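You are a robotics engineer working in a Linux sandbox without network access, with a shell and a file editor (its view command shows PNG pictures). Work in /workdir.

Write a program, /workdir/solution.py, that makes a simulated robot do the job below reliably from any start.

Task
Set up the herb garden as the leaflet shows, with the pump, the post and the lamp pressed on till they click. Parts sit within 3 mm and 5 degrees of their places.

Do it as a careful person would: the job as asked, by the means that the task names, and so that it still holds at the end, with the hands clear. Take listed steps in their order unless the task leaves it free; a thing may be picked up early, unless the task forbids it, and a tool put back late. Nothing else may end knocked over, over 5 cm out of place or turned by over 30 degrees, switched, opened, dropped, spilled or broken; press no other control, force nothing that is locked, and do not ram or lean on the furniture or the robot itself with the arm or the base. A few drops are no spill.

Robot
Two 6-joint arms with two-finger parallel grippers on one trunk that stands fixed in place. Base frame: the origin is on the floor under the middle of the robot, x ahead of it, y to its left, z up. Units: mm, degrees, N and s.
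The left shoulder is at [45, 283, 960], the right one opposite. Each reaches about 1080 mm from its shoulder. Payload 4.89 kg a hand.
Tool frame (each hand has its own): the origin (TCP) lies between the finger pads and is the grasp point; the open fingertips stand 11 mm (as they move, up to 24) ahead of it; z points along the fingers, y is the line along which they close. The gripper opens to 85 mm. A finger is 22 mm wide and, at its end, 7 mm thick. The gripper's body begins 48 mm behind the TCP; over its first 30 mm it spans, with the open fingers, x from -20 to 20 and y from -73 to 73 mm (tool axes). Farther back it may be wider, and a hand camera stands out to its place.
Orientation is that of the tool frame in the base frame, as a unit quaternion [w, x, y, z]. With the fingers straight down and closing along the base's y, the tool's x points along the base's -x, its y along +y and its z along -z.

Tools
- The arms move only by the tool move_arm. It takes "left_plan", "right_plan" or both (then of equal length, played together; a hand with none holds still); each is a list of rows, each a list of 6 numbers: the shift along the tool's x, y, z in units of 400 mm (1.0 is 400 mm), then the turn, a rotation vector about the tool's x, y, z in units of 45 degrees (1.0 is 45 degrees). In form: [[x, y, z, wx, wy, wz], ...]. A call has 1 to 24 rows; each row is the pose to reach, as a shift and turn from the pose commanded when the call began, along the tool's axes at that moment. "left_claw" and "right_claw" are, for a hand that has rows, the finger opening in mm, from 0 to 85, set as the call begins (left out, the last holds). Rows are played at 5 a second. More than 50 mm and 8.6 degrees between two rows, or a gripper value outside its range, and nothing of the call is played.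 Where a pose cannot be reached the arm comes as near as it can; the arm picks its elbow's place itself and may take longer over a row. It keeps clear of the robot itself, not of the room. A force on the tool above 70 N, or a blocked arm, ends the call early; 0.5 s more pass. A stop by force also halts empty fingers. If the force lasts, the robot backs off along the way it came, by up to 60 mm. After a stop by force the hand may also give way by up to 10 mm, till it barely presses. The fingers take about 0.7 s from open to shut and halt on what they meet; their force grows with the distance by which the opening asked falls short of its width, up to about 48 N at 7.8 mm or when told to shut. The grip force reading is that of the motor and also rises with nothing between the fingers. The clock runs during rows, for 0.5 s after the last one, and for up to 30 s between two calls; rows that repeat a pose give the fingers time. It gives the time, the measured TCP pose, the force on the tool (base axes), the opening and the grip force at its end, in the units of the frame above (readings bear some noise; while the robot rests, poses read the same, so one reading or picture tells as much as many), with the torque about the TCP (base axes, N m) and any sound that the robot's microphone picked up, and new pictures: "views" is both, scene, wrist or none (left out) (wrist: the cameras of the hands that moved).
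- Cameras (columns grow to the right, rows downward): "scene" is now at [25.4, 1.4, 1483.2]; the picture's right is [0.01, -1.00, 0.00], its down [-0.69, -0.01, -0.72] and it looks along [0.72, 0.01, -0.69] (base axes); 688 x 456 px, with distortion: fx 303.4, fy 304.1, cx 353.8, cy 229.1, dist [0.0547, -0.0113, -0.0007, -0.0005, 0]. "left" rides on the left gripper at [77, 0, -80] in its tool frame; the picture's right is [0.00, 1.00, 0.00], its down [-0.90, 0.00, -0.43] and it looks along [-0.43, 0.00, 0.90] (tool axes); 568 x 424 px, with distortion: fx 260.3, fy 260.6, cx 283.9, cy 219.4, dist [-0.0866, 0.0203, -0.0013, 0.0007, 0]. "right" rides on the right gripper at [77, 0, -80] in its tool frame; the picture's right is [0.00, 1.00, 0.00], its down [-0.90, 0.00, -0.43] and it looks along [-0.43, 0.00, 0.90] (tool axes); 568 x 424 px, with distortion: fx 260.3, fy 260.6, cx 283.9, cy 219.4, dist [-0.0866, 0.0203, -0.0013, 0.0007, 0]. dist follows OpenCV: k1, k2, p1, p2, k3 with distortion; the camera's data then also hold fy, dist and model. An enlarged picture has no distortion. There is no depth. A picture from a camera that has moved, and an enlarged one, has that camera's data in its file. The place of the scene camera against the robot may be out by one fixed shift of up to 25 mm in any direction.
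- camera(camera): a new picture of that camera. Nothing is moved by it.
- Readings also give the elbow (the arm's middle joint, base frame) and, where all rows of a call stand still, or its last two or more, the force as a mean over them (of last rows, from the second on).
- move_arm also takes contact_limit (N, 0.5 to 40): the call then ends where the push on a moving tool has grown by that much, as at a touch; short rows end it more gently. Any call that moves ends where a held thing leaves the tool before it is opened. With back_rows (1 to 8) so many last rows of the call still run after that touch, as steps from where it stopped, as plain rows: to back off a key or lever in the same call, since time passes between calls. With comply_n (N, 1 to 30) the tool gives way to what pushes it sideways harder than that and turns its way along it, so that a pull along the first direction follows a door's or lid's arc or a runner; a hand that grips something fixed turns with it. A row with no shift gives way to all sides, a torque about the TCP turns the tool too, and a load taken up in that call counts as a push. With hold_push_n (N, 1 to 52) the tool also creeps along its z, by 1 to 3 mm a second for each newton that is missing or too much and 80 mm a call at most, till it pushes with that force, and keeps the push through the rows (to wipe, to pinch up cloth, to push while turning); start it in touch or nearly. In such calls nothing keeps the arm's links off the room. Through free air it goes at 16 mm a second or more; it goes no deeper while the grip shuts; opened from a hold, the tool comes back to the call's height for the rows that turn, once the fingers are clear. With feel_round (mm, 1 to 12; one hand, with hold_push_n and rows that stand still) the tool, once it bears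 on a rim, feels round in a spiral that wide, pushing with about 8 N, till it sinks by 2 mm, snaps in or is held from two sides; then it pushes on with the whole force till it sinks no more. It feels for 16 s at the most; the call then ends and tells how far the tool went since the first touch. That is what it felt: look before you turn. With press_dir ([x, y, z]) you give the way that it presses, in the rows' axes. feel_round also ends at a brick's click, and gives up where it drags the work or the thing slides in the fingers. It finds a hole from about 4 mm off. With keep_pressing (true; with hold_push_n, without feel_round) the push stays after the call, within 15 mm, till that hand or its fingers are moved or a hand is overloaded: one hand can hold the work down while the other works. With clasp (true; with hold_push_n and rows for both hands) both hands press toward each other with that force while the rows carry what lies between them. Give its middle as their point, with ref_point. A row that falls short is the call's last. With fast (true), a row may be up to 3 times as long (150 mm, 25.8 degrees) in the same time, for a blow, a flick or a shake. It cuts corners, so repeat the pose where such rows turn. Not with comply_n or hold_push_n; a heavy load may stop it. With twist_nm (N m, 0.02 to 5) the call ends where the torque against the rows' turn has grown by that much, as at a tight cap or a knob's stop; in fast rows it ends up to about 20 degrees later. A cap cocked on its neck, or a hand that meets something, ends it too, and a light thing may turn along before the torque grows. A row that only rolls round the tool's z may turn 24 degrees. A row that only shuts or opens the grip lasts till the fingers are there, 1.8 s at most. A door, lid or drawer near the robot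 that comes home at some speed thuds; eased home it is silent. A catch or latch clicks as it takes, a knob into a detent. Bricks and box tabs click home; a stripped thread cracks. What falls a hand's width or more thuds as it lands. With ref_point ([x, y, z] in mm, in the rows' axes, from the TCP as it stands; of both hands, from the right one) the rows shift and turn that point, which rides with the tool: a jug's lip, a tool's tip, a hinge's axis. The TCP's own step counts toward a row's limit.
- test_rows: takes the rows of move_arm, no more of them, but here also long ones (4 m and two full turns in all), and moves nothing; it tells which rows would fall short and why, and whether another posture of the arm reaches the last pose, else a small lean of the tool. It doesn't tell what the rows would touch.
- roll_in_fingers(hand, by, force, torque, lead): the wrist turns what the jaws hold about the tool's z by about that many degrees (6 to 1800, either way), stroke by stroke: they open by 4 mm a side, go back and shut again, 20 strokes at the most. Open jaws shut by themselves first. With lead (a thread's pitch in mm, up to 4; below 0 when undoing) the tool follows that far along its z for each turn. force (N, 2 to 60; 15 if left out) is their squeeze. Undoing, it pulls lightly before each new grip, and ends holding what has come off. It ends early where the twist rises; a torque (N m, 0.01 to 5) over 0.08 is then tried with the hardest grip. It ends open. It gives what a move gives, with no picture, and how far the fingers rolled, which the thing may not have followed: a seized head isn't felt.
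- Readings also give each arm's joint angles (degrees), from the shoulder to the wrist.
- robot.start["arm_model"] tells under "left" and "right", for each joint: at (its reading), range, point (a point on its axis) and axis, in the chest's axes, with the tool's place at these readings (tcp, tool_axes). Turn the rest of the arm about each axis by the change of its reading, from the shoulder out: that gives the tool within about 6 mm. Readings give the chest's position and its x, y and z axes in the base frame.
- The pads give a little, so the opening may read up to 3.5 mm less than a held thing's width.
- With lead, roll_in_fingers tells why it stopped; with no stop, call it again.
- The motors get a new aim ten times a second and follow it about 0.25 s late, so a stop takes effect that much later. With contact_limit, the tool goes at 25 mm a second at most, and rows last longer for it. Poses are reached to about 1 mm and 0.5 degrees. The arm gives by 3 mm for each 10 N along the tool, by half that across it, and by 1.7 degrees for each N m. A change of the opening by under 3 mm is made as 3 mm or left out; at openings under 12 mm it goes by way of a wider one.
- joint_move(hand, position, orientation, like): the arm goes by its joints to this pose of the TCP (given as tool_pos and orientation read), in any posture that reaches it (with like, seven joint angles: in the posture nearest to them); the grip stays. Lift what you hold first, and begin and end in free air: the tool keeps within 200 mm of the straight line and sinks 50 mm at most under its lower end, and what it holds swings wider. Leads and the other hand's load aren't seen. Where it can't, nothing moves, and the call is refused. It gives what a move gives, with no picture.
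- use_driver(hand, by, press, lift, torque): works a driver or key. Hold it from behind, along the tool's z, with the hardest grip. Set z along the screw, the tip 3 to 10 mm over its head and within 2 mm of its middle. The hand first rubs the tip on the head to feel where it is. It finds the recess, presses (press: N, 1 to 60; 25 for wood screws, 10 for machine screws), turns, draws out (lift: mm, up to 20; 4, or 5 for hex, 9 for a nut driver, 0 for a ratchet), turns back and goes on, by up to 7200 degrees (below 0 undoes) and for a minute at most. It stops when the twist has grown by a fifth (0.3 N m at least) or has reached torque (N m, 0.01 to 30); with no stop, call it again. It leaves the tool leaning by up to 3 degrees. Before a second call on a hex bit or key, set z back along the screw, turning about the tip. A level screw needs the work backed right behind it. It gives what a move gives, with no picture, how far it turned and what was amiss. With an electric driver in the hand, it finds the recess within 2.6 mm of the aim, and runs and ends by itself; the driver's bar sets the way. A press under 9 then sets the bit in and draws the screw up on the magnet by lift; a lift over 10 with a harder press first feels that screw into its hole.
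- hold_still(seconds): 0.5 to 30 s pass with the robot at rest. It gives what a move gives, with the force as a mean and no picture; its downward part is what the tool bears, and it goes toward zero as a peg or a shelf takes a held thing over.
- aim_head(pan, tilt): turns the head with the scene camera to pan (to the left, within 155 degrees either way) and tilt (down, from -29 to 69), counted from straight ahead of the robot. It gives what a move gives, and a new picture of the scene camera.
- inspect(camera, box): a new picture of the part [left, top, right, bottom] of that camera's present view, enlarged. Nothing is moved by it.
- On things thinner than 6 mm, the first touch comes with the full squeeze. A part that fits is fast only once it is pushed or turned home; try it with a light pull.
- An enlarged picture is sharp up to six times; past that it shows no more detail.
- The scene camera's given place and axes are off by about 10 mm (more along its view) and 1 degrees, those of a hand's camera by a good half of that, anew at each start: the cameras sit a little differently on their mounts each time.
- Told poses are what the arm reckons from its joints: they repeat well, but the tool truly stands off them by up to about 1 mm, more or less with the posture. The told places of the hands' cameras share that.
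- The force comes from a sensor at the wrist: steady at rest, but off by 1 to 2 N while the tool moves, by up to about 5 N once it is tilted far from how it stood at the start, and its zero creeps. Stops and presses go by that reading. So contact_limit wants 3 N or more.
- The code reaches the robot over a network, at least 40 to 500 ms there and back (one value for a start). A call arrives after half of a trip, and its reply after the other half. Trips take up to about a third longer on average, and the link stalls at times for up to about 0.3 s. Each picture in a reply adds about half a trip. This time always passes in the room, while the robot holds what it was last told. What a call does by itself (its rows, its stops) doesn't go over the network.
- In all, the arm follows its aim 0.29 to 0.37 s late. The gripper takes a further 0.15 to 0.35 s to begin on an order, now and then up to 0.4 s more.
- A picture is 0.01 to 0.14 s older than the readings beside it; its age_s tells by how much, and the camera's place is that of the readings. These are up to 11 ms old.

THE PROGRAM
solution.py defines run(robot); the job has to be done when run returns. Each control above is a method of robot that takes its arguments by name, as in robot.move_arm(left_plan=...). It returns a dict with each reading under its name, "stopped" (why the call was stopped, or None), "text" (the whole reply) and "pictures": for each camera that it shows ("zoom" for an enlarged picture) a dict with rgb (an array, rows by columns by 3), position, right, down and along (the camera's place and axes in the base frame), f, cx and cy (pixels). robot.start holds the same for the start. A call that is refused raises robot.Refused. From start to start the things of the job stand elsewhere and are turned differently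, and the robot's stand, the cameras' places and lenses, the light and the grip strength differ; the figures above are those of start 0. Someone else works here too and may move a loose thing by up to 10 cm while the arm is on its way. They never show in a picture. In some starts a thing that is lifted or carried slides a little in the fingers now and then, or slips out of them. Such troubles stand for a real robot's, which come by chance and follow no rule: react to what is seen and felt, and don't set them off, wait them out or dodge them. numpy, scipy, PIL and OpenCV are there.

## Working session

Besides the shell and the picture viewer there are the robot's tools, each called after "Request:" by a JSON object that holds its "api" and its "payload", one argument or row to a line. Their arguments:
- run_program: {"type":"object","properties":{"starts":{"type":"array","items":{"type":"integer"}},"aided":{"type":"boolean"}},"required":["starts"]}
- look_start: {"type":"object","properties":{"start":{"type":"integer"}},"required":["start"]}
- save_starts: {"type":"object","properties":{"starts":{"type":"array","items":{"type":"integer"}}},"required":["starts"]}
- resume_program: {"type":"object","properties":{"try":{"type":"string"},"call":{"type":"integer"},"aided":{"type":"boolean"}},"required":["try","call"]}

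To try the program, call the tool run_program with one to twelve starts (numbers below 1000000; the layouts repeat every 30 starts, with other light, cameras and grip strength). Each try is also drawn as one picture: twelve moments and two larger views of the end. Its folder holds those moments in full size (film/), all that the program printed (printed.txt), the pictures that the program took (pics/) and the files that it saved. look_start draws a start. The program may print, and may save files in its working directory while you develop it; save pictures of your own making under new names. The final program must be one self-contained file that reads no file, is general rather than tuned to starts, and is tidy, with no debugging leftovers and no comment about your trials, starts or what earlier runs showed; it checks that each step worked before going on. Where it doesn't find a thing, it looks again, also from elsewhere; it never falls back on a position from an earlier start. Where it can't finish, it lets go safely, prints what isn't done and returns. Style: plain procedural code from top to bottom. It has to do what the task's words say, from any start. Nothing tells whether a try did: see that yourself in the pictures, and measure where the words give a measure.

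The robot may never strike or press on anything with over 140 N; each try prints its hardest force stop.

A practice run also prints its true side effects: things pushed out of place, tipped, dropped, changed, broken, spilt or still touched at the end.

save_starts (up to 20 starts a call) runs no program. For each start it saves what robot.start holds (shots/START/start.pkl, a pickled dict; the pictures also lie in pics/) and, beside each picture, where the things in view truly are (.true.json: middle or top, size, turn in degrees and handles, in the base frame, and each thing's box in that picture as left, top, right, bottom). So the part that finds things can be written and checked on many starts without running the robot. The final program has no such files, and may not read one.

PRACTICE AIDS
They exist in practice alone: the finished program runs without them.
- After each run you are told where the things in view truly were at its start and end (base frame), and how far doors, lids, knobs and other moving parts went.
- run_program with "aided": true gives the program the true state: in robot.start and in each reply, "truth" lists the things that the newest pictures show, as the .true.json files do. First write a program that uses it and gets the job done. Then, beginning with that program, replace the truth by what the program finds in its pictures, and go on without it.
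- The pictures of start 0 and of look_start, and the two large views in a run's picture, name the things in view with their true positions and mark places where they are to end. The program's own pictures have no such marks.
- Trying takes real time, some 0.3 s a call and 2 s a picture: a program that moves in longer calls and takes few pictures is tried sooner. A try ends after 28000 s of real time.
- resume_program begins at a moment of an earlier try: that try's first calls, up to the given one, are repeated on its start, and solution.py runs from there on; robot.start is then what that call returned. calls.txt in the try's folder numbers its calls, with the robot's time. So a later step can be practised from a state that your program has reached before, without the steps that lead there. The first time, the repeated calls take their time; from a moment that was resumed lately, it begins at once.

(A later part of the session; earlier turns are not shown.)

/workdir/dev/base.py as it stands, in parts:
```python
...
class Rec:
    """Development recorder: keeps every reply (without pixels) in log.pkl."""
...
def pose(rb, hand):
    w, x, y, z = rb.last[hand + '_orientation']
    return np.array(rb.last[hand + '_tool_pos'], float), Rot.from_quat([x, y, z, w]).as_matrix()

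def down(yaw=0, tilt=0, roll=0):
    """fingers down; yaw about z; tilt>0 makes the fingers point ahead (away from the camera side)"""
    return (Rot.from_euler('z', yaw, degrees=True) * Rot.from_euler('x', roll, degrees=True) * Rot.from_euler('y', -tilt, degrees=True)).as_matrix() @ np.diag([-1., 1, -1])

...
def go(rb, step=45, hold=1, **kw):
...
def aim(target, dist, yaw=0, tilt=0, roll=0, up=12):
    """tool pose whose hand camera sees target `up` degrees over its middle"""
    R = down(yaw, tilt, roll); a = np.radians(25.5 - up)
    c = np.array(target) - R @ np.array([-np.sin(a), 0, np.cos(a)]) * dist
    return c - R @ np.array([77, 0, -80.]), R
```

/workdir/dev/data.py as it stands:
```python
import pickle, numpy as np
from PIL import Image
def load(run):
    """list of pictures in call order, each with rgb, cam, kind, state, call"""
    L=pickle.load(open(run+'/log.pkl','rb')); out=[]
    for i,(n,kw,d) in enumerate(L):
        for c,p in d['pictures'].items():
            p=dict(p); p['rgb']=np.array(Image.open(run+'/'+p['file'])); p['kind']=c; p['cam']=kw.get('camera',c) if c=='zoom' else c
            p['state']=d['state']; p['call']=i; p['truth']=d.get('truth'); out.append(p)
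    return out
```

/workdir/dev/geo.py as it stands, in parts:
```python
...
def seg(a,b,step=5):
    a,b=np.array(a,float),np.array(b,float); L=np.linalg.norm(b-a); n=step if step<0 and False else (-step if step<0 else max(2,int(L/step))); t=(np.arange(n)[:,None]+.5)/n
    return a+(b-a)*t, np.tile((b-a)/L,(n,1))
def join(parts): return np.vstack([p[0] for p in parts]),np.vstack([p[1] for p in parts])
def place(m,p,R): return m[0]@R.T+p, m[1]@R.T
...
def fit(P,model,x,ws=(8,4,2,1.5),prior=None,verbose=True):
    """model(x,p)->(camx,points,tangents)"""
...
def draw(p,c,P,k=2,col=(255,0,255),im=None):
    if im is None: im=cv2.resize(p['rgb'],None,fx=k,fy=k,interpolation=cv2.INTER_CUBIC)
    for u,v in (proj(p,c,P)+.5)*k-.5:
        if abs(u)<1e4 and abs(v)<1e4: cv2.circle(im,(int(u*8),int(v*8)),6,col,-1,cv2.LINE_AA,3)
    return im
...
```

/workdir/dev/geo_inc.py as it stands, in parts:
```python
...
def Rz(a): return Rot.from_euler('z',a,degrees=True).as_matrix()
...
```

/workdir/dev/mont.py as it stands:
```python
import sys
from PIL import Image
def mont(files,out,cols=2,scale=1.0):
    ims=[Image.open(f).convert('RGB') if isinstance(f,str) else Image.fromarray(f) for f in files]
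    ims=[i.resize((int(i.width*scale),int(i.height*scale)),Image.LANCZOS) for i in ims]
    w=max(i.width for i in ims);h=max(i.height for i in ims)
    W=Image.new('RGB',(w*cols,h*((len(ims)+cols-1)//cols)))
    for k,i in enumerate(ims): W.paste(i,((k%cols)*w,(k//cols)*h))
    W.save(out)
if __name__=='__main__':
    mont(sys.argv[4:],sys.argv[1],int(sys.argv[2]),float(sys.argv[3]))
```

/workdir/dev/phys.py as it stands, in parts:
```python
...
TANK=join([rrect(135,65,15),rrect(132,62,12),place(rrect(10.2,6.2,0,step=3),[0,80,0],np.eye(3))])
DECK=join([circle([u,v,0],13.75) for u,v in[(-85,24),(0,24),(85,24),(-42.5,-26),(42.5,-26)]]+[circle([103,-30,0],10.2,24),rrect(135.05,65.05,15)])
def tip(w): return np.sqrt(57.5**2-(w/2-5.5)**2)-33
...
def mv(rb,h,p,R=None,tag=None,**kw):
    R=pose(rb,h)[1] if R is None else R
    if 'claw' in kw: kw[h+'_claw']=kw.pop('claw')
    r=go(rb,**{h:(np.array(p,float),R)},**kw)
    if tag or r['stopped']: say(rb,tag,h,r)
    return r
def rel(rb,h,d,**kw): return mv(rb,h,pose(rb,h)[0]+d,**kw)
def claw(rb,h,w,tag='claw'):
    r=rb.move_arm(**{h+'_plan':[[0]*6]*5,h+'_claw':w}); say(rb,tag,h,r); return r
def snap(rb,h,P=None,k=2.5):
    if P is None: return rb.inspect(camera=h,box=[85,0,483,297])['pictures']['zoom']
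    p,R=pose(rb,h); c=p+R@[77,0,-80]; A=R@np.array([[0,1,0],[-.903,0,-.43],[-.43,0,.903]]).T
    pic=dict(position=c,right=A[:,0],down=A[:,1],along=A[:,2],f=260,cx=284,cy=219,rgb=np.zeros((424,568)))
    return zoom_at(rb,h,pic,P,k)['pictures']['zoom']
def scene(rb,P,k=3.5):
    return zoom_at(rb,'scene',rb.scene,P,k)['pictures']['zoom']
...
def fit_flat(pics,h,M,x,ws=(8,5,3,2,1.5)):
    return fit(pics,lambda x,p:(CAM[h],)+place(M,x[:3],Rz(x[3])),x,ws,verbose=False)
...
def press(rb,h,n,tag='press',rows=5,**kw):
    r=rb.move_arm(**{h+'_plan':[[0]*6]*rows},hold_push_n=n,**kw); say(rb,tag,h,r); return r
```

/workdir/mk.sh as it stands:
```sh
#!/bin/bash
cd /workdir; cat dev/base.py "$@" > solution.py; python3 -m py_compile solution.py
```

View /workdir/v/a.png

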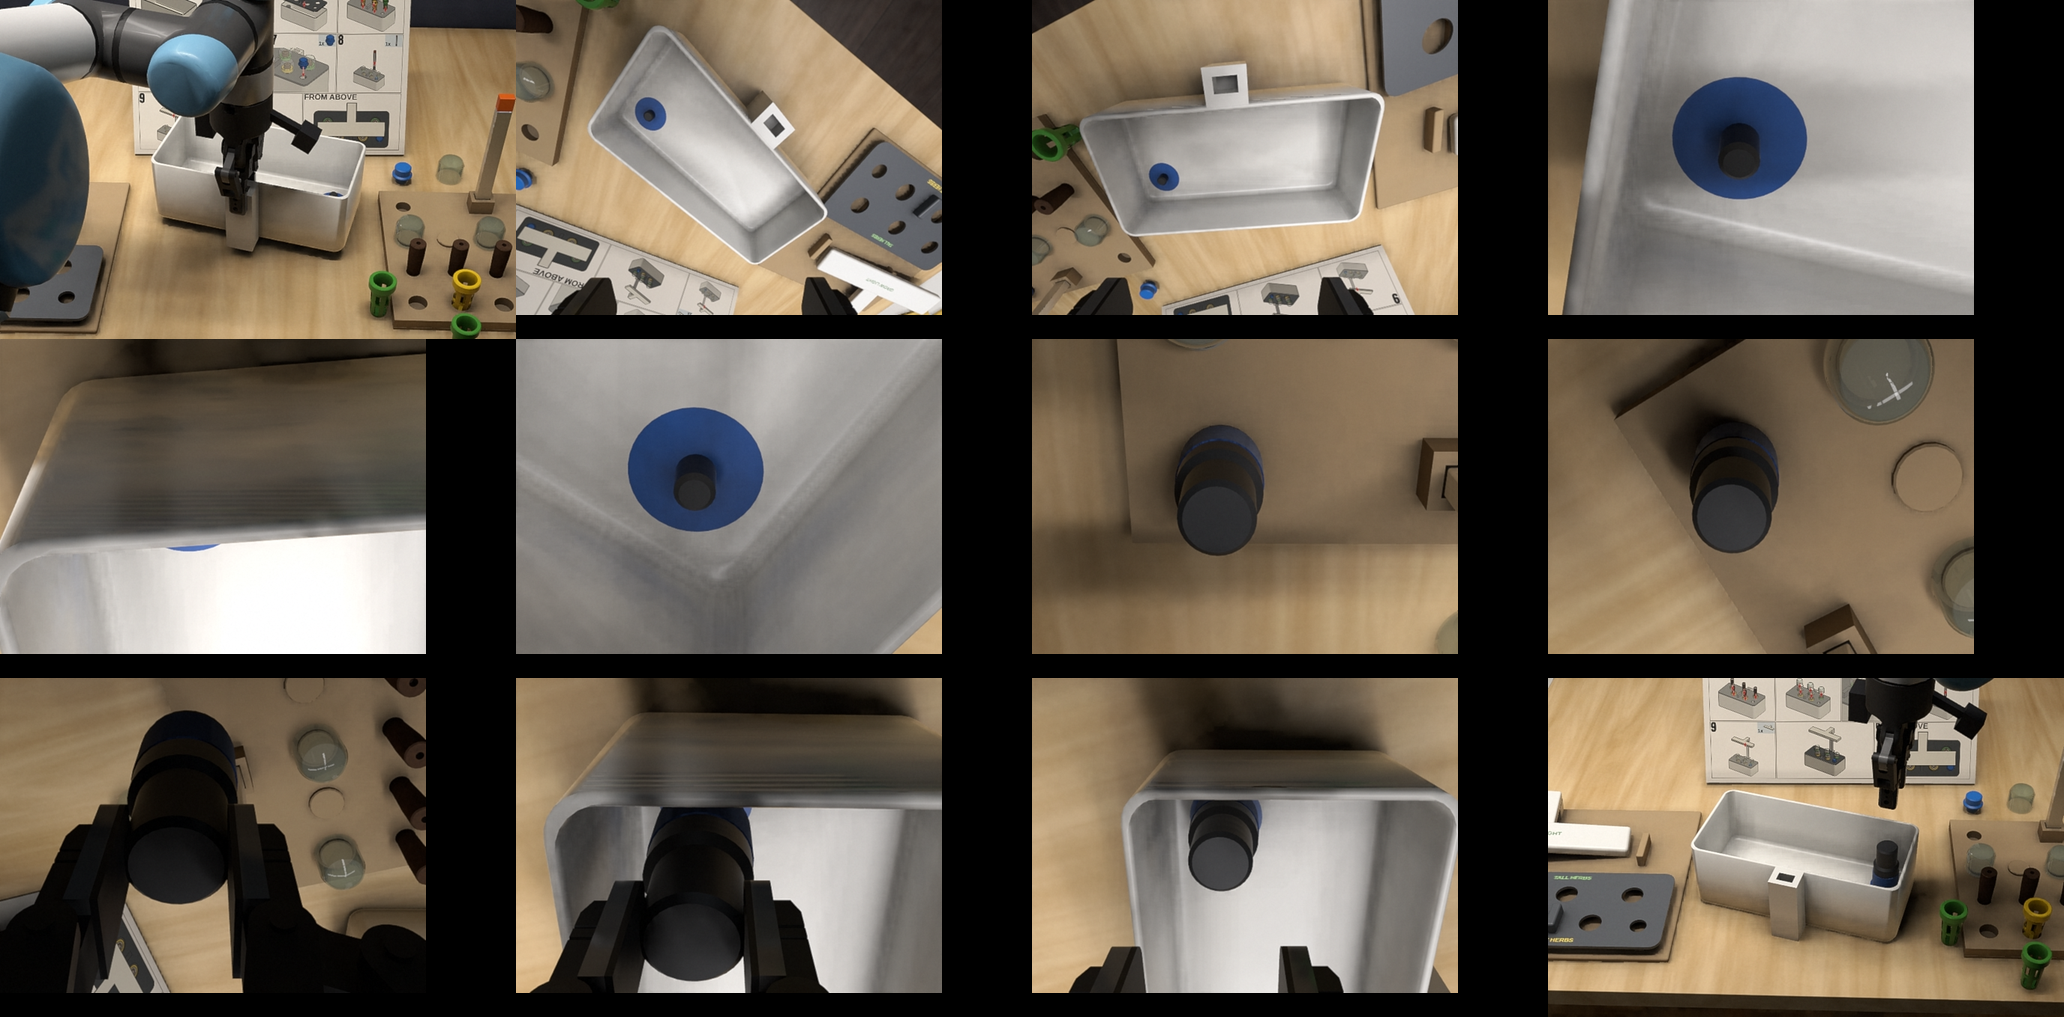

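```bash
cd /workdir
cat > dev/e6.py <<'EOF'
def carry(rb,h,src,dst,w,gz,G,G2,name,squeeze,margin=8,look=True):
    mv(rb,h,[src[0],src[1],960],G,claw=w+margin*2); mv(rb,h,src+[0,0,gz+30],G); mv(rb,h,src+[0,0,gz],G,step=10,hold=2); claw(rb,h,squeeze,name+' grip')
    rel(rb,h,[0,0,40],step=8,hold=3,tag='lift'); mv(rb,h,[src[0],src[1],1000],G)
    if look: snap(rb,h,pose(rb,h)[0]-[0,0,30],2.5)
    mv(rb,h,[dst[0],dst[1],1000],G2); mv(rb,h,dst+[0,0,gz+70],G2,hold=3)
    if look: snap(rb,h,pose(rb,h)[0]-[0,0,50],2.5)
    mv(rb,h,dst+[0,0,gz-6],G2,step=5,contact_limit=4,tag='down exp %.1f'%(dst[2]+gz))
    claw(rb,h,w+10); rel(rb,h,[0,0,60],hold=2)
    if look: snap(rb,h,dst,2.5)
def run(robot):
    rb=Rec(robot); rb.scene=rb.camera(camera='scene')['pictures']['scene']; L,R='left','right'
    d=np.array([694,370,753.6]); P=[]
    for yaw in(0,50):
        mv(rb,L,*aim(d,280,yaw,5,0),hold=3); P.append(snap(rb,L))
    x=fit_flat(P,L,DECK,[*d,-90]); print('deck',x); d=x[:3]; D=Rz(x[3])
    c=np.array([760.,60,825]); P=[]
    for yaw in(-50,0):
        mv(rb,L,*aim(c,280,yaw,5,0),hold=3); P.append(snap(rb,L))
    y=fit_flat(P,L,TANK,[*c,75]); print('tank',y); c=y[:3]; T=Rz(y[3])
    g=d+D@[0,-26,27]; G=down(x[3]+90)
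    mv(rb,L,g+[0,0,200],G,claw=35); mv(rb,L,g+[0,0,30],G); mv(rb,L,g,G,step=10,hold=2); claw(rb,L,0)
    rel(rb,L,[0,0,30],step=5,hold=3,tag='lift'); rel(rb,L,[0,0,100],hold=3); scene(rb,pose(rb,L)[0]-[0,0,30]); snap(rb,L)
    g=c+T@[0,-26,27]; G=down(y[3]+90)
    mv(rb,L,g+[0,0,90],G,step=25); mv(rb,L,g+[0,0,30],G,hold=3,tag='over'); scene(rb,c)
    mv(rb,L,g-[0,0,6],G,step=4,contact_limit=6,tag='down'); press(rb,L,8); claw(rb,L,35); rel(rb,L,[0,0,100])
    go(rb,left=([480,480,1100],down()),right=aim(c,280,30,10,0),hold=3); P=[snap(rb,R)]
    mv(rb,R,*aim(c,260,-20,10,0),hold=3); P.append(snap(rb,R)); scene(rb,c)
    x=fit_flat(P,R,DECK,[*(c+[0,0,3]),y[3]],(16,12,8,5,3,2,1.5)); print('deck on tank',x); c=x[:3]; T=Rz(x[3])
    off=np.array([-.7,-1.7,0]); G=down(0)
    for s,(u,v) in[([674,-124,730],(-85,24)),([675,-226,735],(-42.5,-26))]:
        carry(rb,R,s+off,c+T@[u,v,-48],34,49.5+tip(34),G,G,'basket',31)
    for s,(u,v),q in[([730,-172,735],(-85,24),19),([730,-226,735],(-42.5,-26),0)]:
        carry(rb,R,s+off,c+T@[u,v,-46],21,57+tip(21),down(90),down(90),'plug',q)
    for s,(u,v),q in[([792,-172,748],(-85,24),38),([616,-334,730],(-42.5,-26),0)]:
        carry(rb,R,s+off,c+T@[u,v,0],40,12+tip(40),G,G,'dome',q,margin=5)
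    mv(rb,R,[500,-300,1100],down()); scene(rb,c,5)
EOF
./mk.sh dev/geo_inc.py dev/phys.py dev/e6.py; tail -2 runs/009_start0/calls.txt
```

```text
43 75.2 s inspect
44 78.1 s move_arm
```

Request:
{"api": "resume_program", "payload": {
  "try": "009_start0",
  "call": 44,
  "aided": true
}}

```text
start 0: the program ran to its end; ended at 268 s after 115 calls; force stops 0; side effects: none; picture: runs/010_start0/film.png
truly, at the start (base frame, mm): garden tank middle [845.0, 36.0, 777.0], turned 75.0 degrees; planting deck middle [694.0, 370.0, 756.0], turned -90.0 degrees; green pod basket middle [674.0, -124.0, 759.0], turned 80.0 degrees; peat plug middle [730.0, -172.0, 767.0], turned -90.0 degrees; pod dome middle [792.0, -172.0, 765.0], turned -90.0 degrees; green pod basket middle [607.0, -215.0, 759.0], turned 178.0 degrees; peat plug middle [730.0, -226.0, 767.0], turned -90.0 degrees; pod dome middle [616.0, -334.0, 747.0], turned -91.0 degrees; green pod basket middle [675.0, -334.0, 764.0], turned -90.0 degrees; peat plug middle [730.0, -280.0, 767.0], turned -90.0 degrees; pod dome middle [792.0, -280.0, 765.0], turned -90.0 degrees; yellow pod basket middle [675.0, -226.0, 764.0], turned -90.0 degrees; peat plug middle [730.0, -334.0, 767.0], turned -90.0 degrees; pod dome middle [954.0, -253.0, 747.0], turned 38.0 degrees; yellow pod basket middle [646.0, -438.0, 759.0], turned -36.0 degrees; peat plug middle [730.0, -388.0, 767.0], turned -90.0 degrees
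truly, at the end (base frame, mm): garden tank middle [747.0, 64.0, 777.0], turned 75.0 degrees; planting deck middle [755.0, 70.0, 833.0], turned 75.0 degrees; green pod basket middle [707.0, -4.0, 809.0], turned 78.0 degrees; peat plug middle [708.0, -5.0, 819.0], turned -89.0 degrees; pod dome middle [713.0, -9.0, 845.0], turned -91.0 degrees; green pod basket middle [607.0, -215.0, 759.0], turned 178.0 degrees; peat plug middle [767.0, 23.0, 814.0], turned -88.0 degrees; pod dome middle [771.0, 19.0, 840.0], turned -85.0 degrees; green pod basket middle [675.0, -334.0, 764.0], turned -90.0 degrees; peat plug middle [730.0, -280.0, 767.0], turned -90.0 degrees; pod dome middle [792.0, -280.0, 765.0], turned -90.0 degrees; yellow pod basket middle [766.0, 24.0, 804.0], turned -88.0 degrees; peat plug middle [730.0, -334.0, 767.0], turned -90.0 degrees; pod dome middle [954.0, -253.0, 747.0], turned 38.0 degrees; yellow pod basket middle [646.0, -438.0, 759.0], turned -36.0 degrees; peat plug middle [730.0, -388.0, 767.0], turned -90.0 degrees
.5, 848.0] F [-0.48, 0.09, 0.18] M [-0.04, -0.09, 0.0] w 33.9 17.8  
54 down exp 856.9 t 166.1 [768.3, 19.4, 851.8] F [-1.1, -0.4, 2.6] M [0.08, -0.01, 0.02] w 33.9 17.0  
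55 claw t 168.1 [768.2, 19.6, 850.7] F [-0.42, -0.03, 0.95] M [0.0, -0.01, 0.01] w 44.1 0.0  
61 plug grip t 178.7 [729.8, -173.7, 816.0] F [-0.39, 0.2, 0.82] M [-0.01, -0.02, 0.01] w 20.7 15.9  
62 lift t 181.0 [729.7, -173.8, 856.2] F [-0.48, 0.11, 0.17] M [-0.05, -0.08, 0.0] w 20.7 15.4  
68 down exp 867.4 t 190.0 [709.1, -8.3, 869.4] F [-0.5, 0.0, 0.3] M [-0.01, -0.07, 0.01] w 20.7 16.7 stopped in row 16 (right hand): the force on the tool changed by as much as was asked; the commanded pose now lies on the row's line, as far along as the tool got 
69 claw t 192.1 [709.1, -8.3, 869.5] F [-0.51, -0.01, 0.6] M [-0.04, -0.08, 0.0] w 30.9 0.0  
75 plug grip t 201.1 [729.3, -227.7, 816.8] F [-0.44, 0.17, 0.88] M [-0.04, -0.02, 0.02] w 20.7 47.5  
76 lift t 203.3 [729.5, -227.8, 856.1] F [-0.57, -0.07, 0.32] M [0.02, -0.1, -0.01] w 20.7 48.0  
82 down exp 867.4 t 212.9 [768.4, 20.4, 865.5] F [-0.4, 0.2, 1.4] M [-0.05, -0.12, 0.02] w 20.7 47.9 stopped in row 17 (right hand): the force on the tool changed by as much as was asked; the commanded pose now lies on the row's line, as far along as the tool got 
83 claw t 215.0 [768.4, 20.4, 865.6] F [-0.47, 0.27, 0.74] M [-0.09, -0.09, 0.03] w 31.2 0.0  
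89 dome grip t 225.2 [791.4, -172.8, 782.7] F [-0.8, -0.07, 0.67] M [0.02, -0.13, 0.02] w 39.6 4.9  
90 lift t 227.5 [791.1, -172.9, 822.4] F [-0.47, -0.22, 0.08] M [0.03, -0.04, 0.0] w 39.6 5.1  
96 down exp 866.7 t 236.8 [709.6, -7.2, 865.0] F [-0.2, 0.4, 0.2] M [-0.02, -0.04, 0.02] w 39.6 4.8 stopped in row 17 (right hand): the force on the tool changed by as much as was asked; the commanded pose now lies on the row's line, as far along as the tool got 
97 claw t 238.9 [709.6, -7.2, 865.0] F [-0.67, -0.06, 0.39] M [0.02, -0.13, 0.02] w 50.1 0.0  
103 dome grip t 248.5 [615.7, -335.8, 765.1] F [-0.69, -0.06, 1.03] M [-0.01, -0.1, 0.04] w 36.0 43.5  
104 lift t 250.8 [615.1, -335.6, 804.9] F [-0.9, 0.02, 0.11] M [-0.02, -0.12, 0.02] w 36.0 43.4  
110 down exp 866.7 t 261.0 [767.8, 19.8, 869.4] F [-0.4, 0.6, 1.1] M [0.02, -0.1, 0.02] w 36.0 43.0 stopped in row 16 (right hand): the force on the tool changed by as much as was asked; the commanded pose now lies on the row's line, as far along as the tool got 
111 claw t 262.9 [767.9, 19.0, 869.2] F [-0.6, 0.08, 0.35] M [0.0, -0.13, 0.02] w 49.5 0.1
```

```bash
cd /workdir && r=runs/010_start0; head -22 $r/printed.txt | cut -c1-150; ls $r/p*zoom* | wc -l; python3 dev/mont.py v/a.png 5 0.7 $(ls $r/p[01]*zoom* | tail -n +5 | head -25)
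```

```text
deck [693.95 369.71 754.03 -89.22]
tank [760.79  60.47 823.62  75.23]
13 claw t 98.7 [668.6, 369.3, 780.6] F [0.16, 0.19, 0.35] M [0.04, 0.04, -0.01] w 12.0 47.2  
14 lift t 101.2 [668.3, 369.4, 810.8] F [-0.29, 0.1, -1.77] M [-0.04, 0.02, 0.0] w 12.0 47.6  
19 over t 109.0 [782.7, 64.9, 930.2] F [0.2, 0.1, -1.2] M [-0.03, 0.01, 0.02] w 12.0 47.6  {'left hand out of reach, approached as far as the arm can'
21 down t 110.7 [783.6, 65.6, 914.7] F [0.1, -0.2, -1.5] M [0.02, 0.0, 0.03] w 12.0 48.0  {'left hand out of reach, approached as far as the arm can':
22 press t 112.4 [783.7, 65.5, 898.0] F [0.15, -0.03, -1.28] M [0.0, -0.03, 0.02] w 12.0 47.5  
23 claw t 114.5 [783.8, 65.6, 898.0] F [0.19, 0.19, -0.17] M [-0.02, 0.07, 0.02] w 35.1 0.0  
deck on tank [755.08  67.46 832.09  73.97]
33 basket grip t 131.7 [673.3, -125.9, 802.7] F [0.17, 0.08, 0.55] M [-0.04, -0.01, 0.02] w 33.3 17.3  
34 lift t 133.9 [673.2, -125.9, 842.7] F [-0.42, 0.09, 0.2] M [-0.03, -0.09, 0.0] w 33.3 17.3  
40 down exp 856.9 t 143.1 [708.6, -7.9, 855.2] F [-0.2, 0.2, 1.0] M [-0.03, -0.05, 0.0] w 33.3 17.5 stopped in row 17 (right hand): the force on the t
41 claw t 145.2 [708.6, -8.0, 855.4] F [-0.44, 0.15, 1.02] M [-0.04, -0.09, 0.01] w 44.4 0.0  
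47 basket grip t 154.2 [674.0, -228.5, 807.8] F [-0.48, 0.07, 0.55] M [-0.05, -0.06, 0.01] w 33.9 17.1  
48 lift t 156.4 [673.7, -227.5, 848.0] F [-0.48, 0.09, 0.18] M [-0.04, -0.09, 0.0] w 33.9 17.8  
54 down exp 856.9 t 166.1 [768.3, 19.4, 851.8] F [-1.1, -0.4, 2.6] M [0.08, -0.01, 0.02] w 33.9 17.0  
55 claw t 168.1 [768.2, 19.6, 850.7] F [-0.42, -0.03, 0.95] M [0.0, -0.01, 0.01] w 44.1 0.0  
61 plug grip t 178.7 [729.8, -173.7, 816.0] F [-0.39, 0.2, 0.82] M [-0.01, -0.02, 0.01] w 20.7 15.9  
62 lift t 181.0 [729.7, -173.8, 856.2] F [-0.48, 0.11, 0.17] M [-0.05, -0.08, 0.0] w 20.7 15.4  
68 down exp 867.4 t 190.0 [709.1, -8.3, 869.4] F [-0.5, 0.0, 0.3] M [-0.01, -0.07, 0.01] w 20.7 16.7 stopped in row 16 (right hand): the force on the 
69 claw t 192.1 [709.1, -8.3, 869.5] F [-0.51, -0.01, 0.6] M [-0.04, -0.08, 0.0] w 30.9 0.0  
75 plug grip t 201.1 [729.3, -227.7, 816.8] F [-0.44, 0.17, 0.88] M [-0.04, -0.02, 0.02] w 20.7 47.5  
29
```

View /workdir/v/a.png

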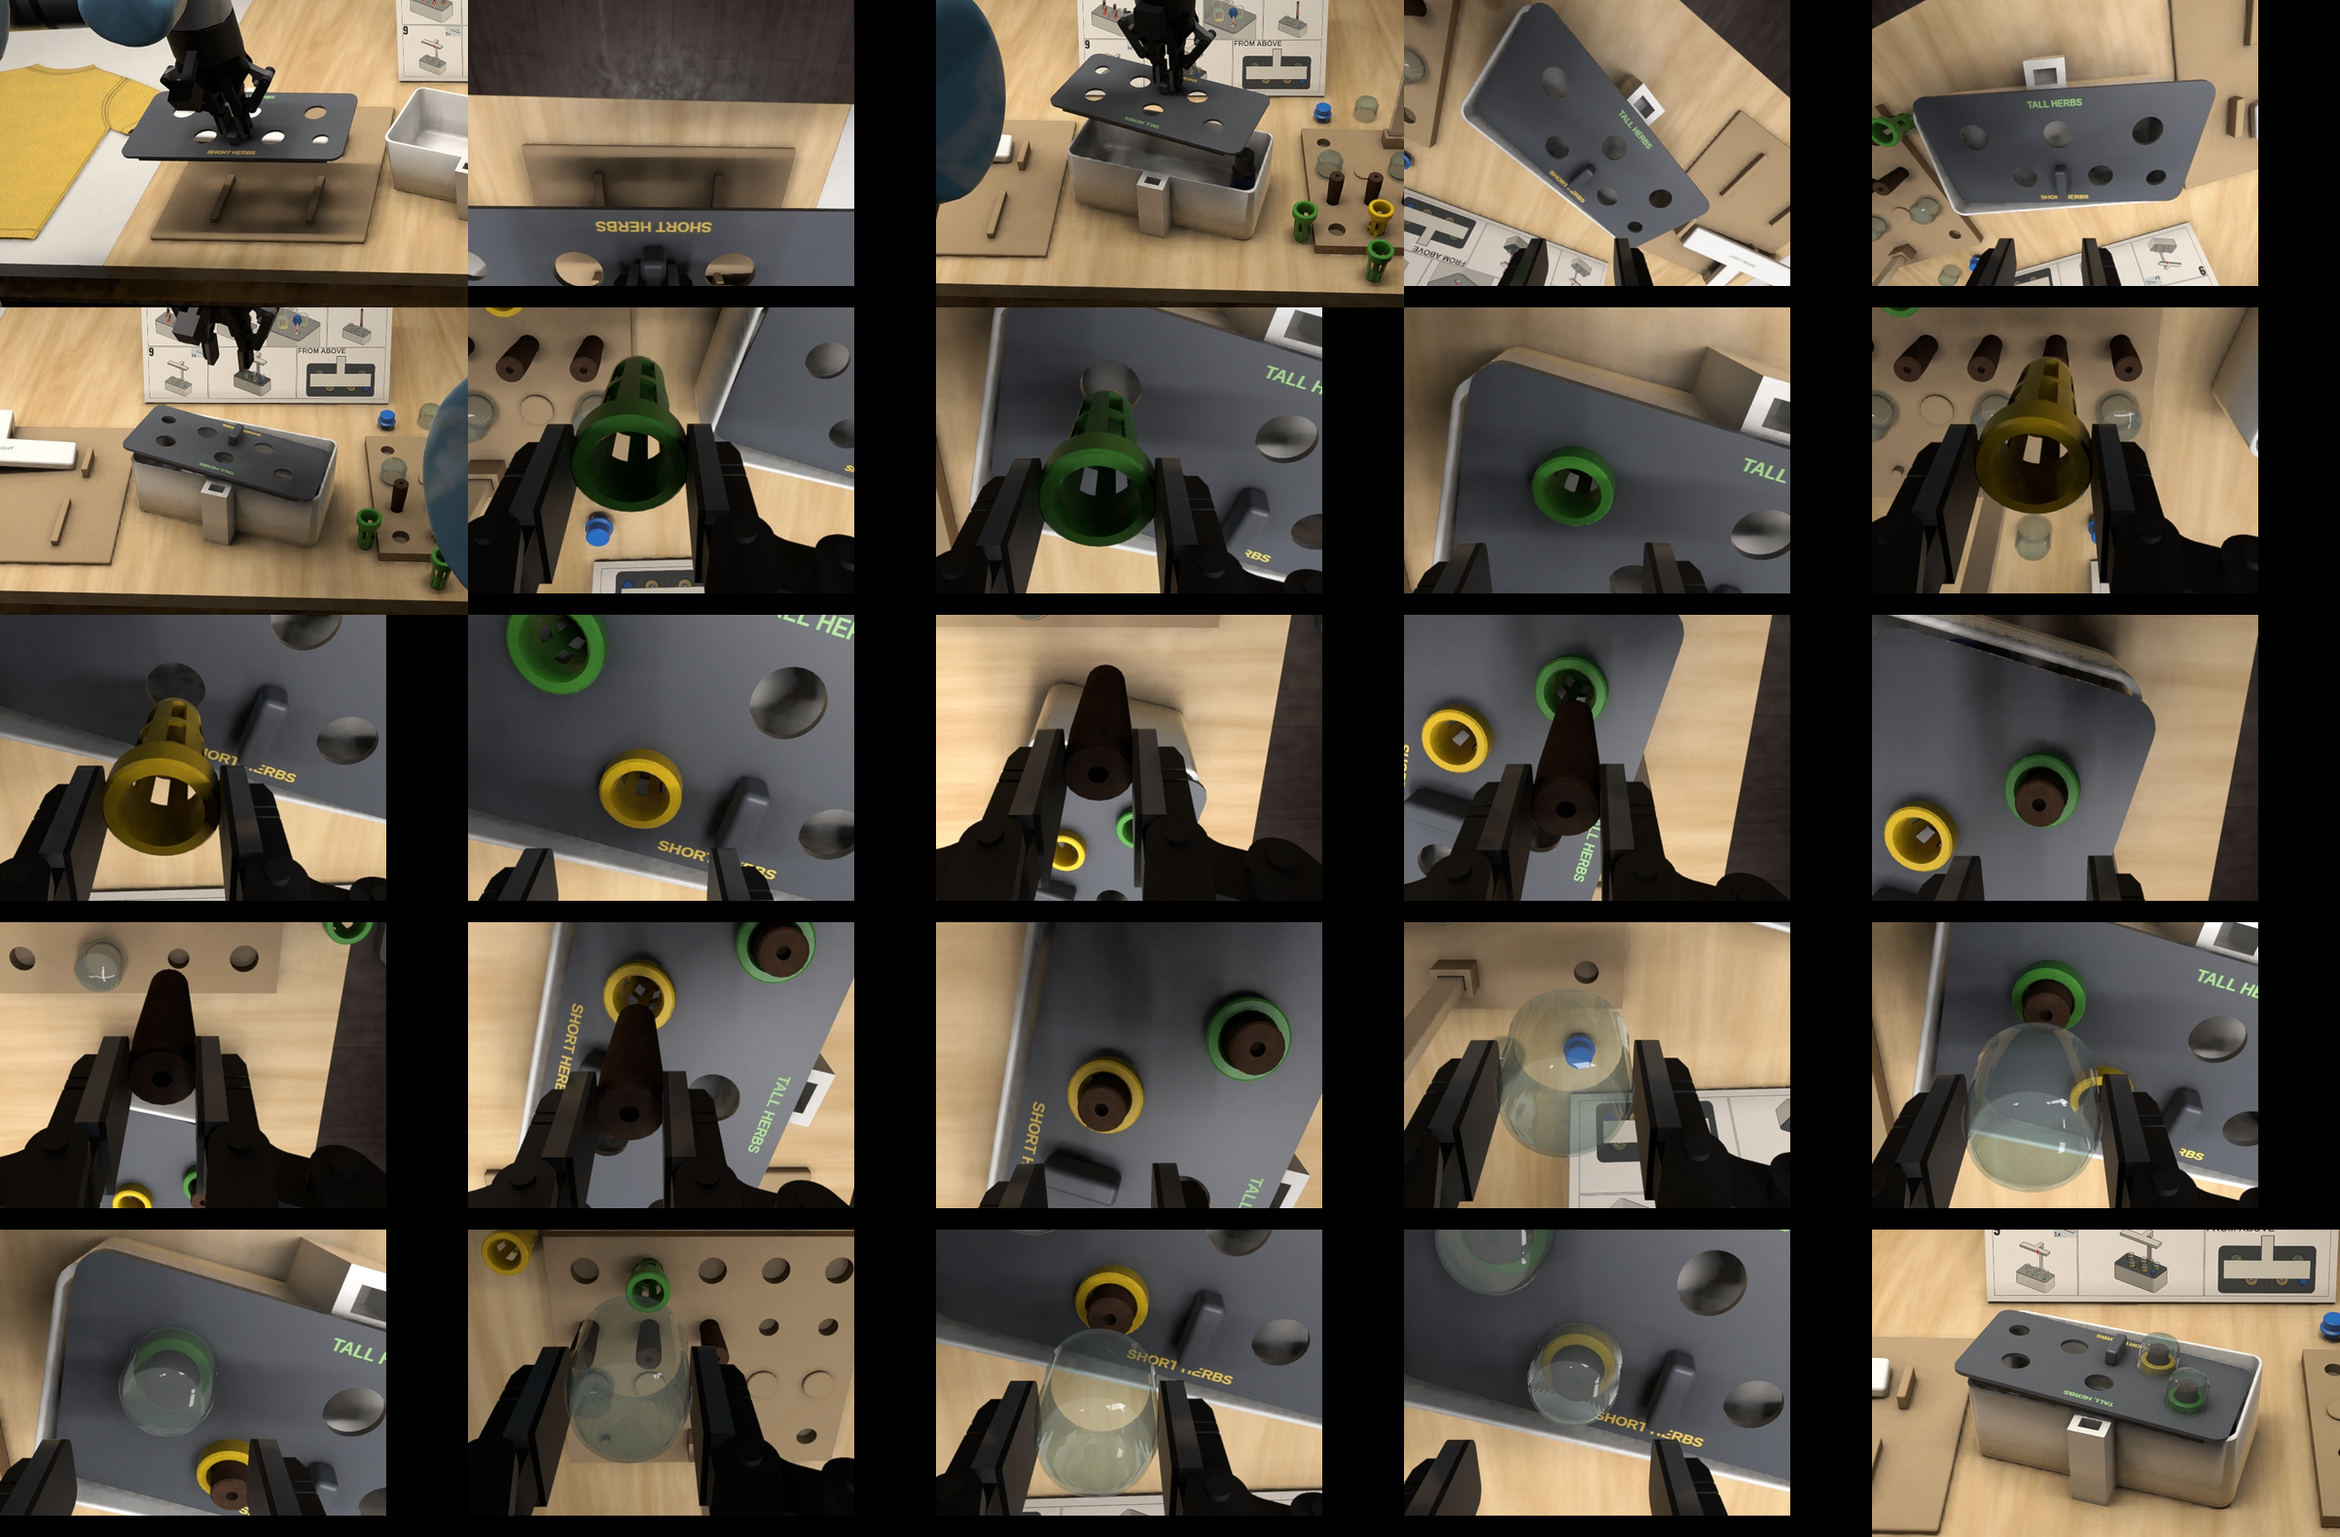

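```bash
cd /workdir && grep -o "left hand out of reach.*" runs/010_start0/printed.txt | head -1 | cut -c1-600
cat > dev/t.py <<'EOF'
from geo import *
D=load('runs/008_start0'); Z=[p for p in D if p['kind']=='zoom' and p['cam']=='left']
P=[p for p in Z if p['call'] in(10,13,27,29,31)]
def LAMP(a,b,w,L):
    return join([seg([-a+6,s*b,0],[a-6,s*b,0]) for s in(-1,)]+[seg([s*(w+4),b,0],[s*(a-6),b,0]) for s in(1,-1)]+[seg([s*a,-b+6,0],[s*a,b-6,0],2) for s in(1,-1)]+[seg([s*w,b+3,0],[s*w,L-3,0],3) for s in(1,-1)]+[seg([-w+3,L,0],[w-3,L,0],2)])
m=lambda x,p:(CL,)+place(LAMP(*x[6:10]),x[:3],Rot.from_rotvec(x[3:6],degrees=True).as_matrix())
u=np.array([29,-233,-30.]);u/=np.linalg.norm(u); v=np.array([90,7,5.]); v-=u*(u@v); v/=np.linalg.norm(v)
x=fit(P,m,[815,435,772,*Rot.from_matrix(np.c_[u,v,np.cross(u,v)]).as_rotvec(degrees=True),118,24,15,92],(12,8,5,3,2,1.5)); print(x); print(Rot.from_rotvec(x[3:6],degrees=True).as_matrix()*100)
mont([draw(p,CL,m(x,p)[1],k=1.5) for p in P[1:]],'v/a.png',2)
EOF
cd /workdir && python3 dev/t.py
```

```text
left hand out of reach, approached as far as the arm can': 'row 1 (row 1: joint 6 at its end (1 is at the shoulder); short by 21.0 mm and 3.0 degrees)'}Traceback (most recent call last):
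  File "/workdir/dev/t.py", line 8, in <module>
    x=fit(P,m,[815,435,772,*Rot.from_matrix(np.c_[u,v,np.cross(u,v)]).as_rotvec(degrees=True),118,24,15,92],(12,8,5,3,2,1.5)); print(x); print(Rot.from_rotvec(x[3:6],degrees=True).as_matrix()*100)
  File "/workdir/dev/geo.py", line 59, in fit
    x=least_squares(f,x,loss='cauchy',f_scale=w/4,max_nfev=12).x
      ~~~~~~~~~~~~~^^^^^^^^^^^^^^^^^^^^^^^^^^^^^^^^^^^^^^^^^^^
    return func(*args, **kwargs)
    result = trf(vector_fun.fun, vector_fun.jac, x0, f0, J0, lb, ub, ftol, xtol,
                 gtol, max_nfev, x_scale, loss_function, tr_solver,
                 tr_options.copy(), verbose, callback=callback_wrapped)
    return trf_no_bounds(
        fun, jac, x0, f0, J0, ftol, xtol, gtol, max_nfev, x_scale,
        loss_function, tr_solver, tr_options, verbose, callback=callback)
    f_new = fun(x_new)
    self._update_fun()
    ~~~~~~~~~~~~~~~~^^
    self.f = self.fun_wrapped(xp_copy(self.x))
             ~~~~~~~~~~~~~~~~^^^^^^^^^^^^^^^^^
    return np.atleast_1d(self.fun(x))
                         ~~~~~~~~^^^
    return self.f(x, *self.args, **self.kwargs)
           ~~~~~~^^^^^^^^^^^^^^^^^^^^^^^^^^^^^^
  File "/workdir/dev/geo.py", line 57, in f
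    c,Q,_=model(x,p); r.append((((proj(p,c,Q)-e)*n).sum(1)*k)[k>0])
                                  ~~~~~~~~~~~^~
ValueError: operands could not be broadcast together with shapes (500,2) (168,2) 
```

View /workdir/v/a.png

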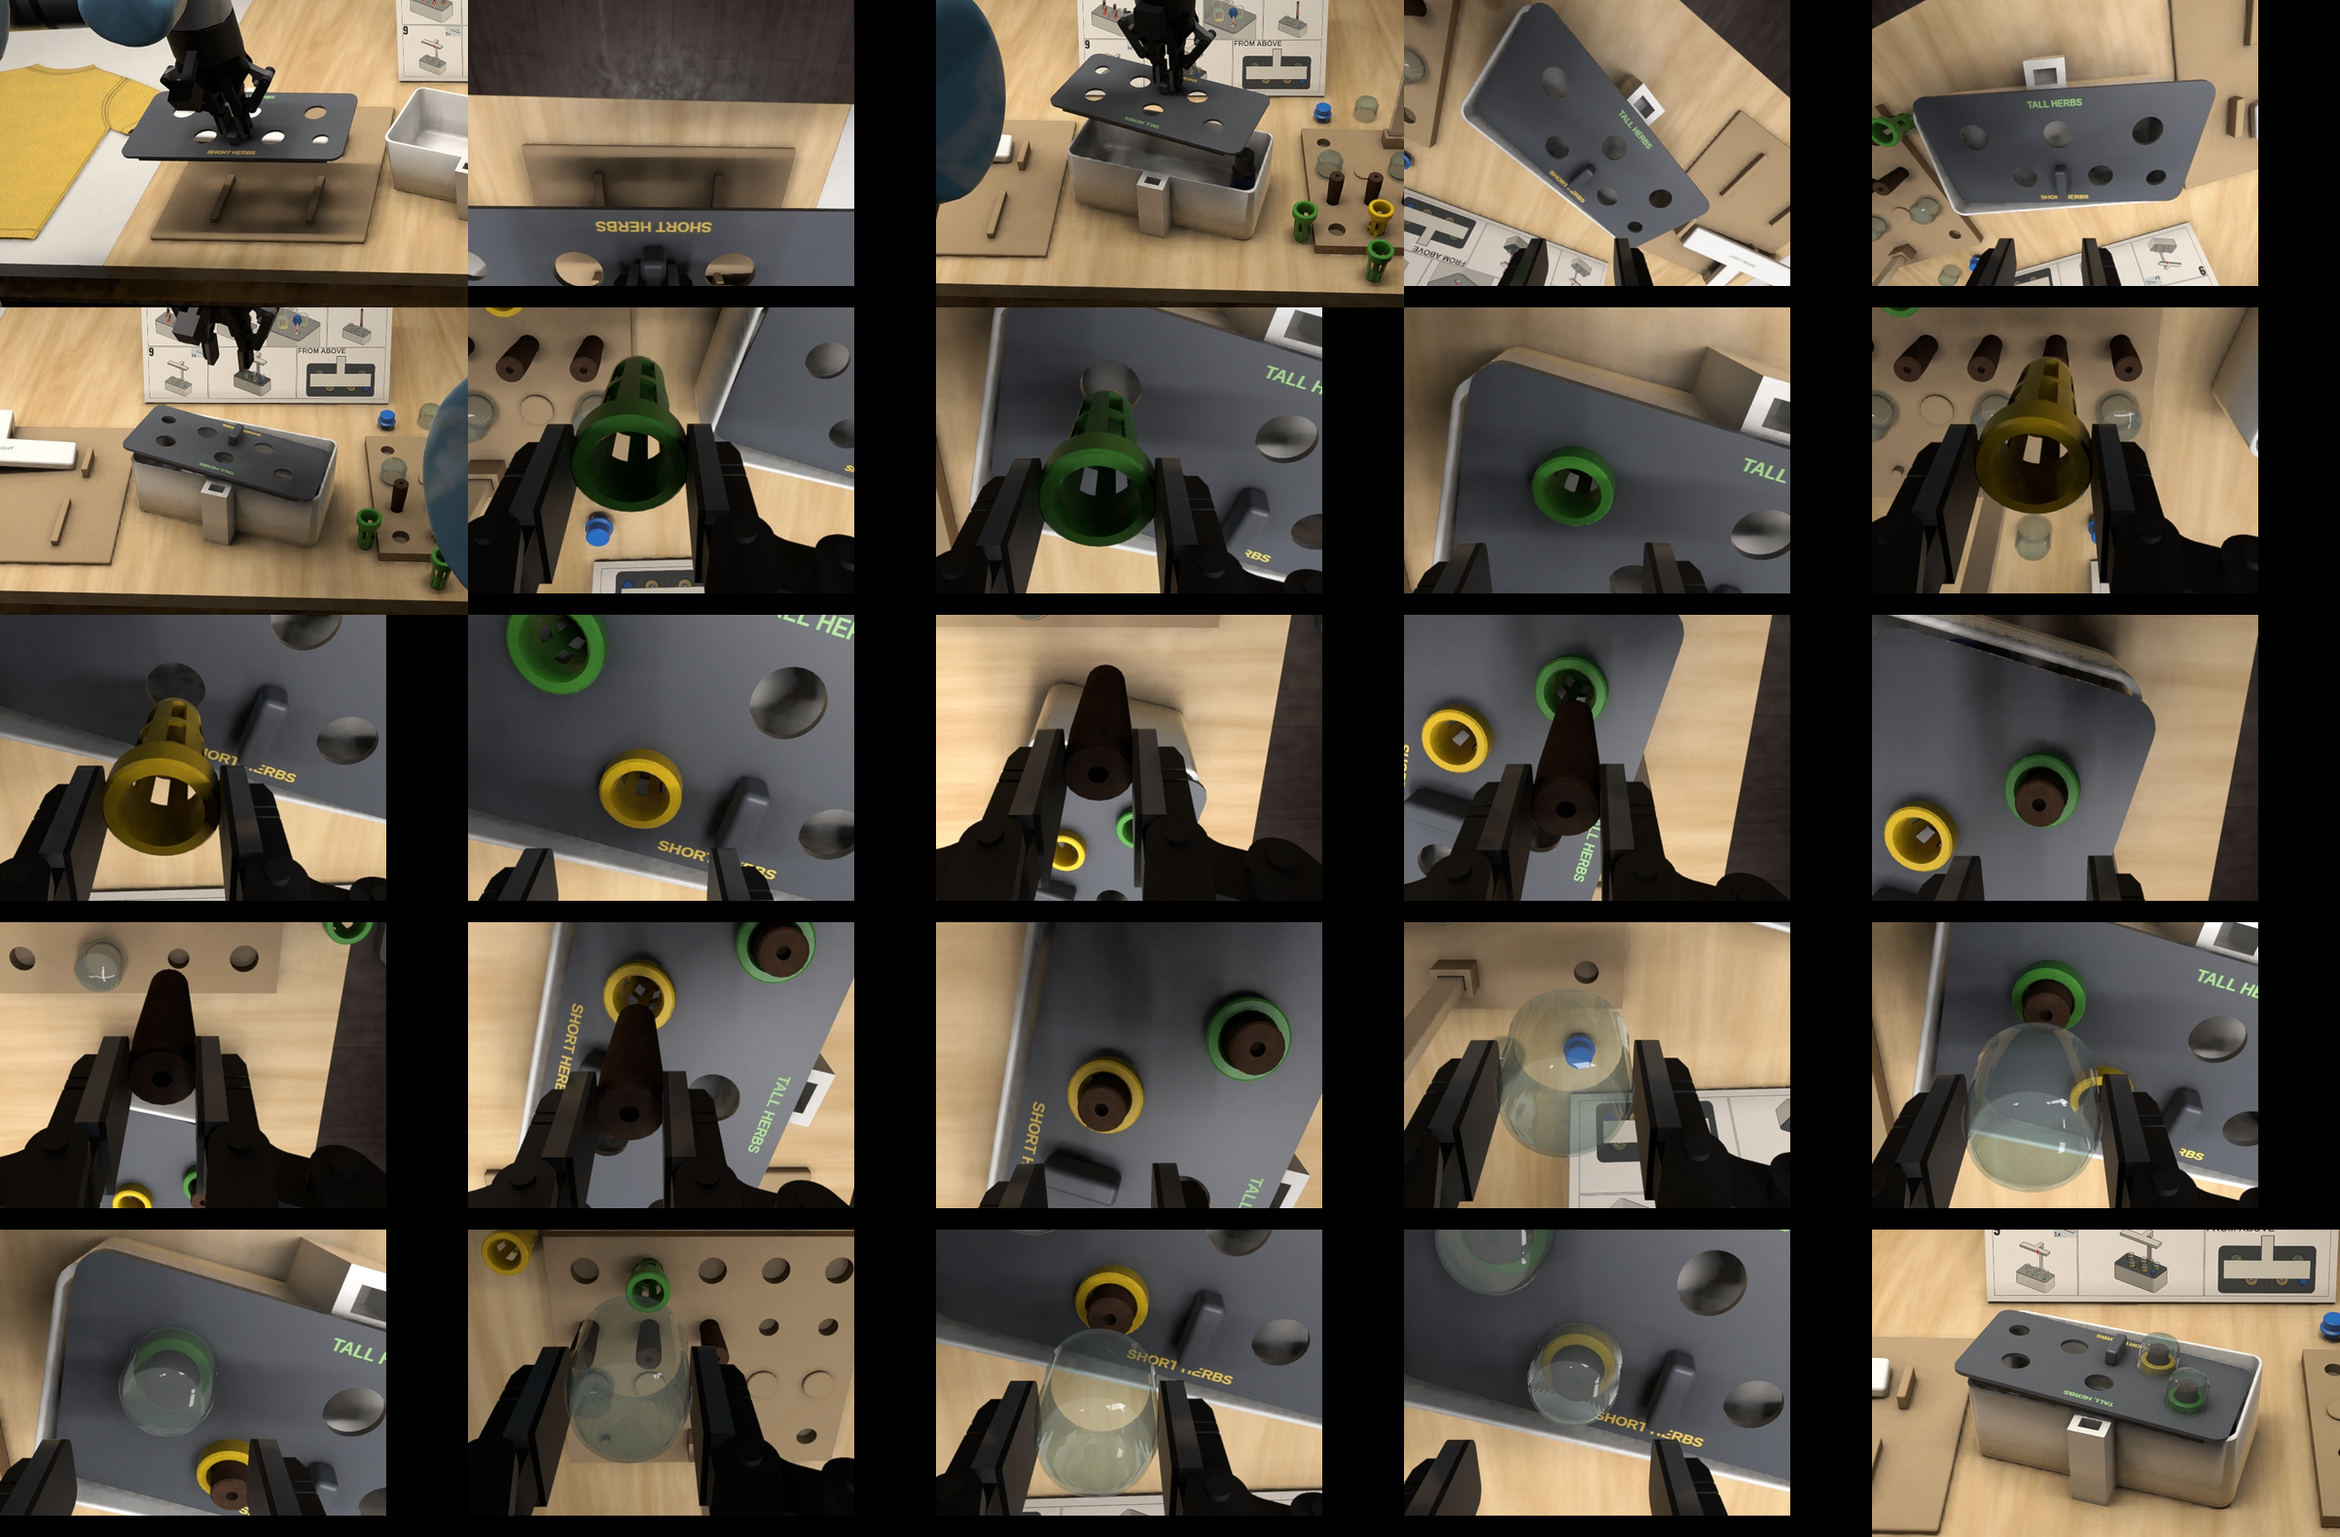

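```bash
cd /workdir && rm -f v/a.png; python3 - <<'EOF'
s=open('dev/t.py').read()
i=s.index('    return join'); j=s.index('m=lambda')
s=s[:i]+"    return join([seg([-a+6,-b,0],[a-6,-b,0],-40)]+[seg([s*(w+4),b,0],[s*(a-6),b,0],-18) for s in(1,-1)]+[seg([s*a,-b+6,0],[s*a,b-6,0],-14) for s in(1,-1)]+[seg([s*w,b+3,0],[s*w,L-3,0],-20) for s in(1,-1)]+[seg([-w+3,L,0],[w-3,L,0],-12)])\n"+s[j:]
s=s.replace("k=1.5","k=1.2")
open('dev/t.py','w').write(s)
EOF
python3 dev/t.py
```

```text
n 776 med 0.269 [816.05 430.76 769.6    9.18   3.7  -82.83 119.26  24.59  15.6   91.01]
[[ 12.53  99.07  -5.27]
 [-98.21  11.63 -14.84]
 [-14.09   7.03  98.75]]
```

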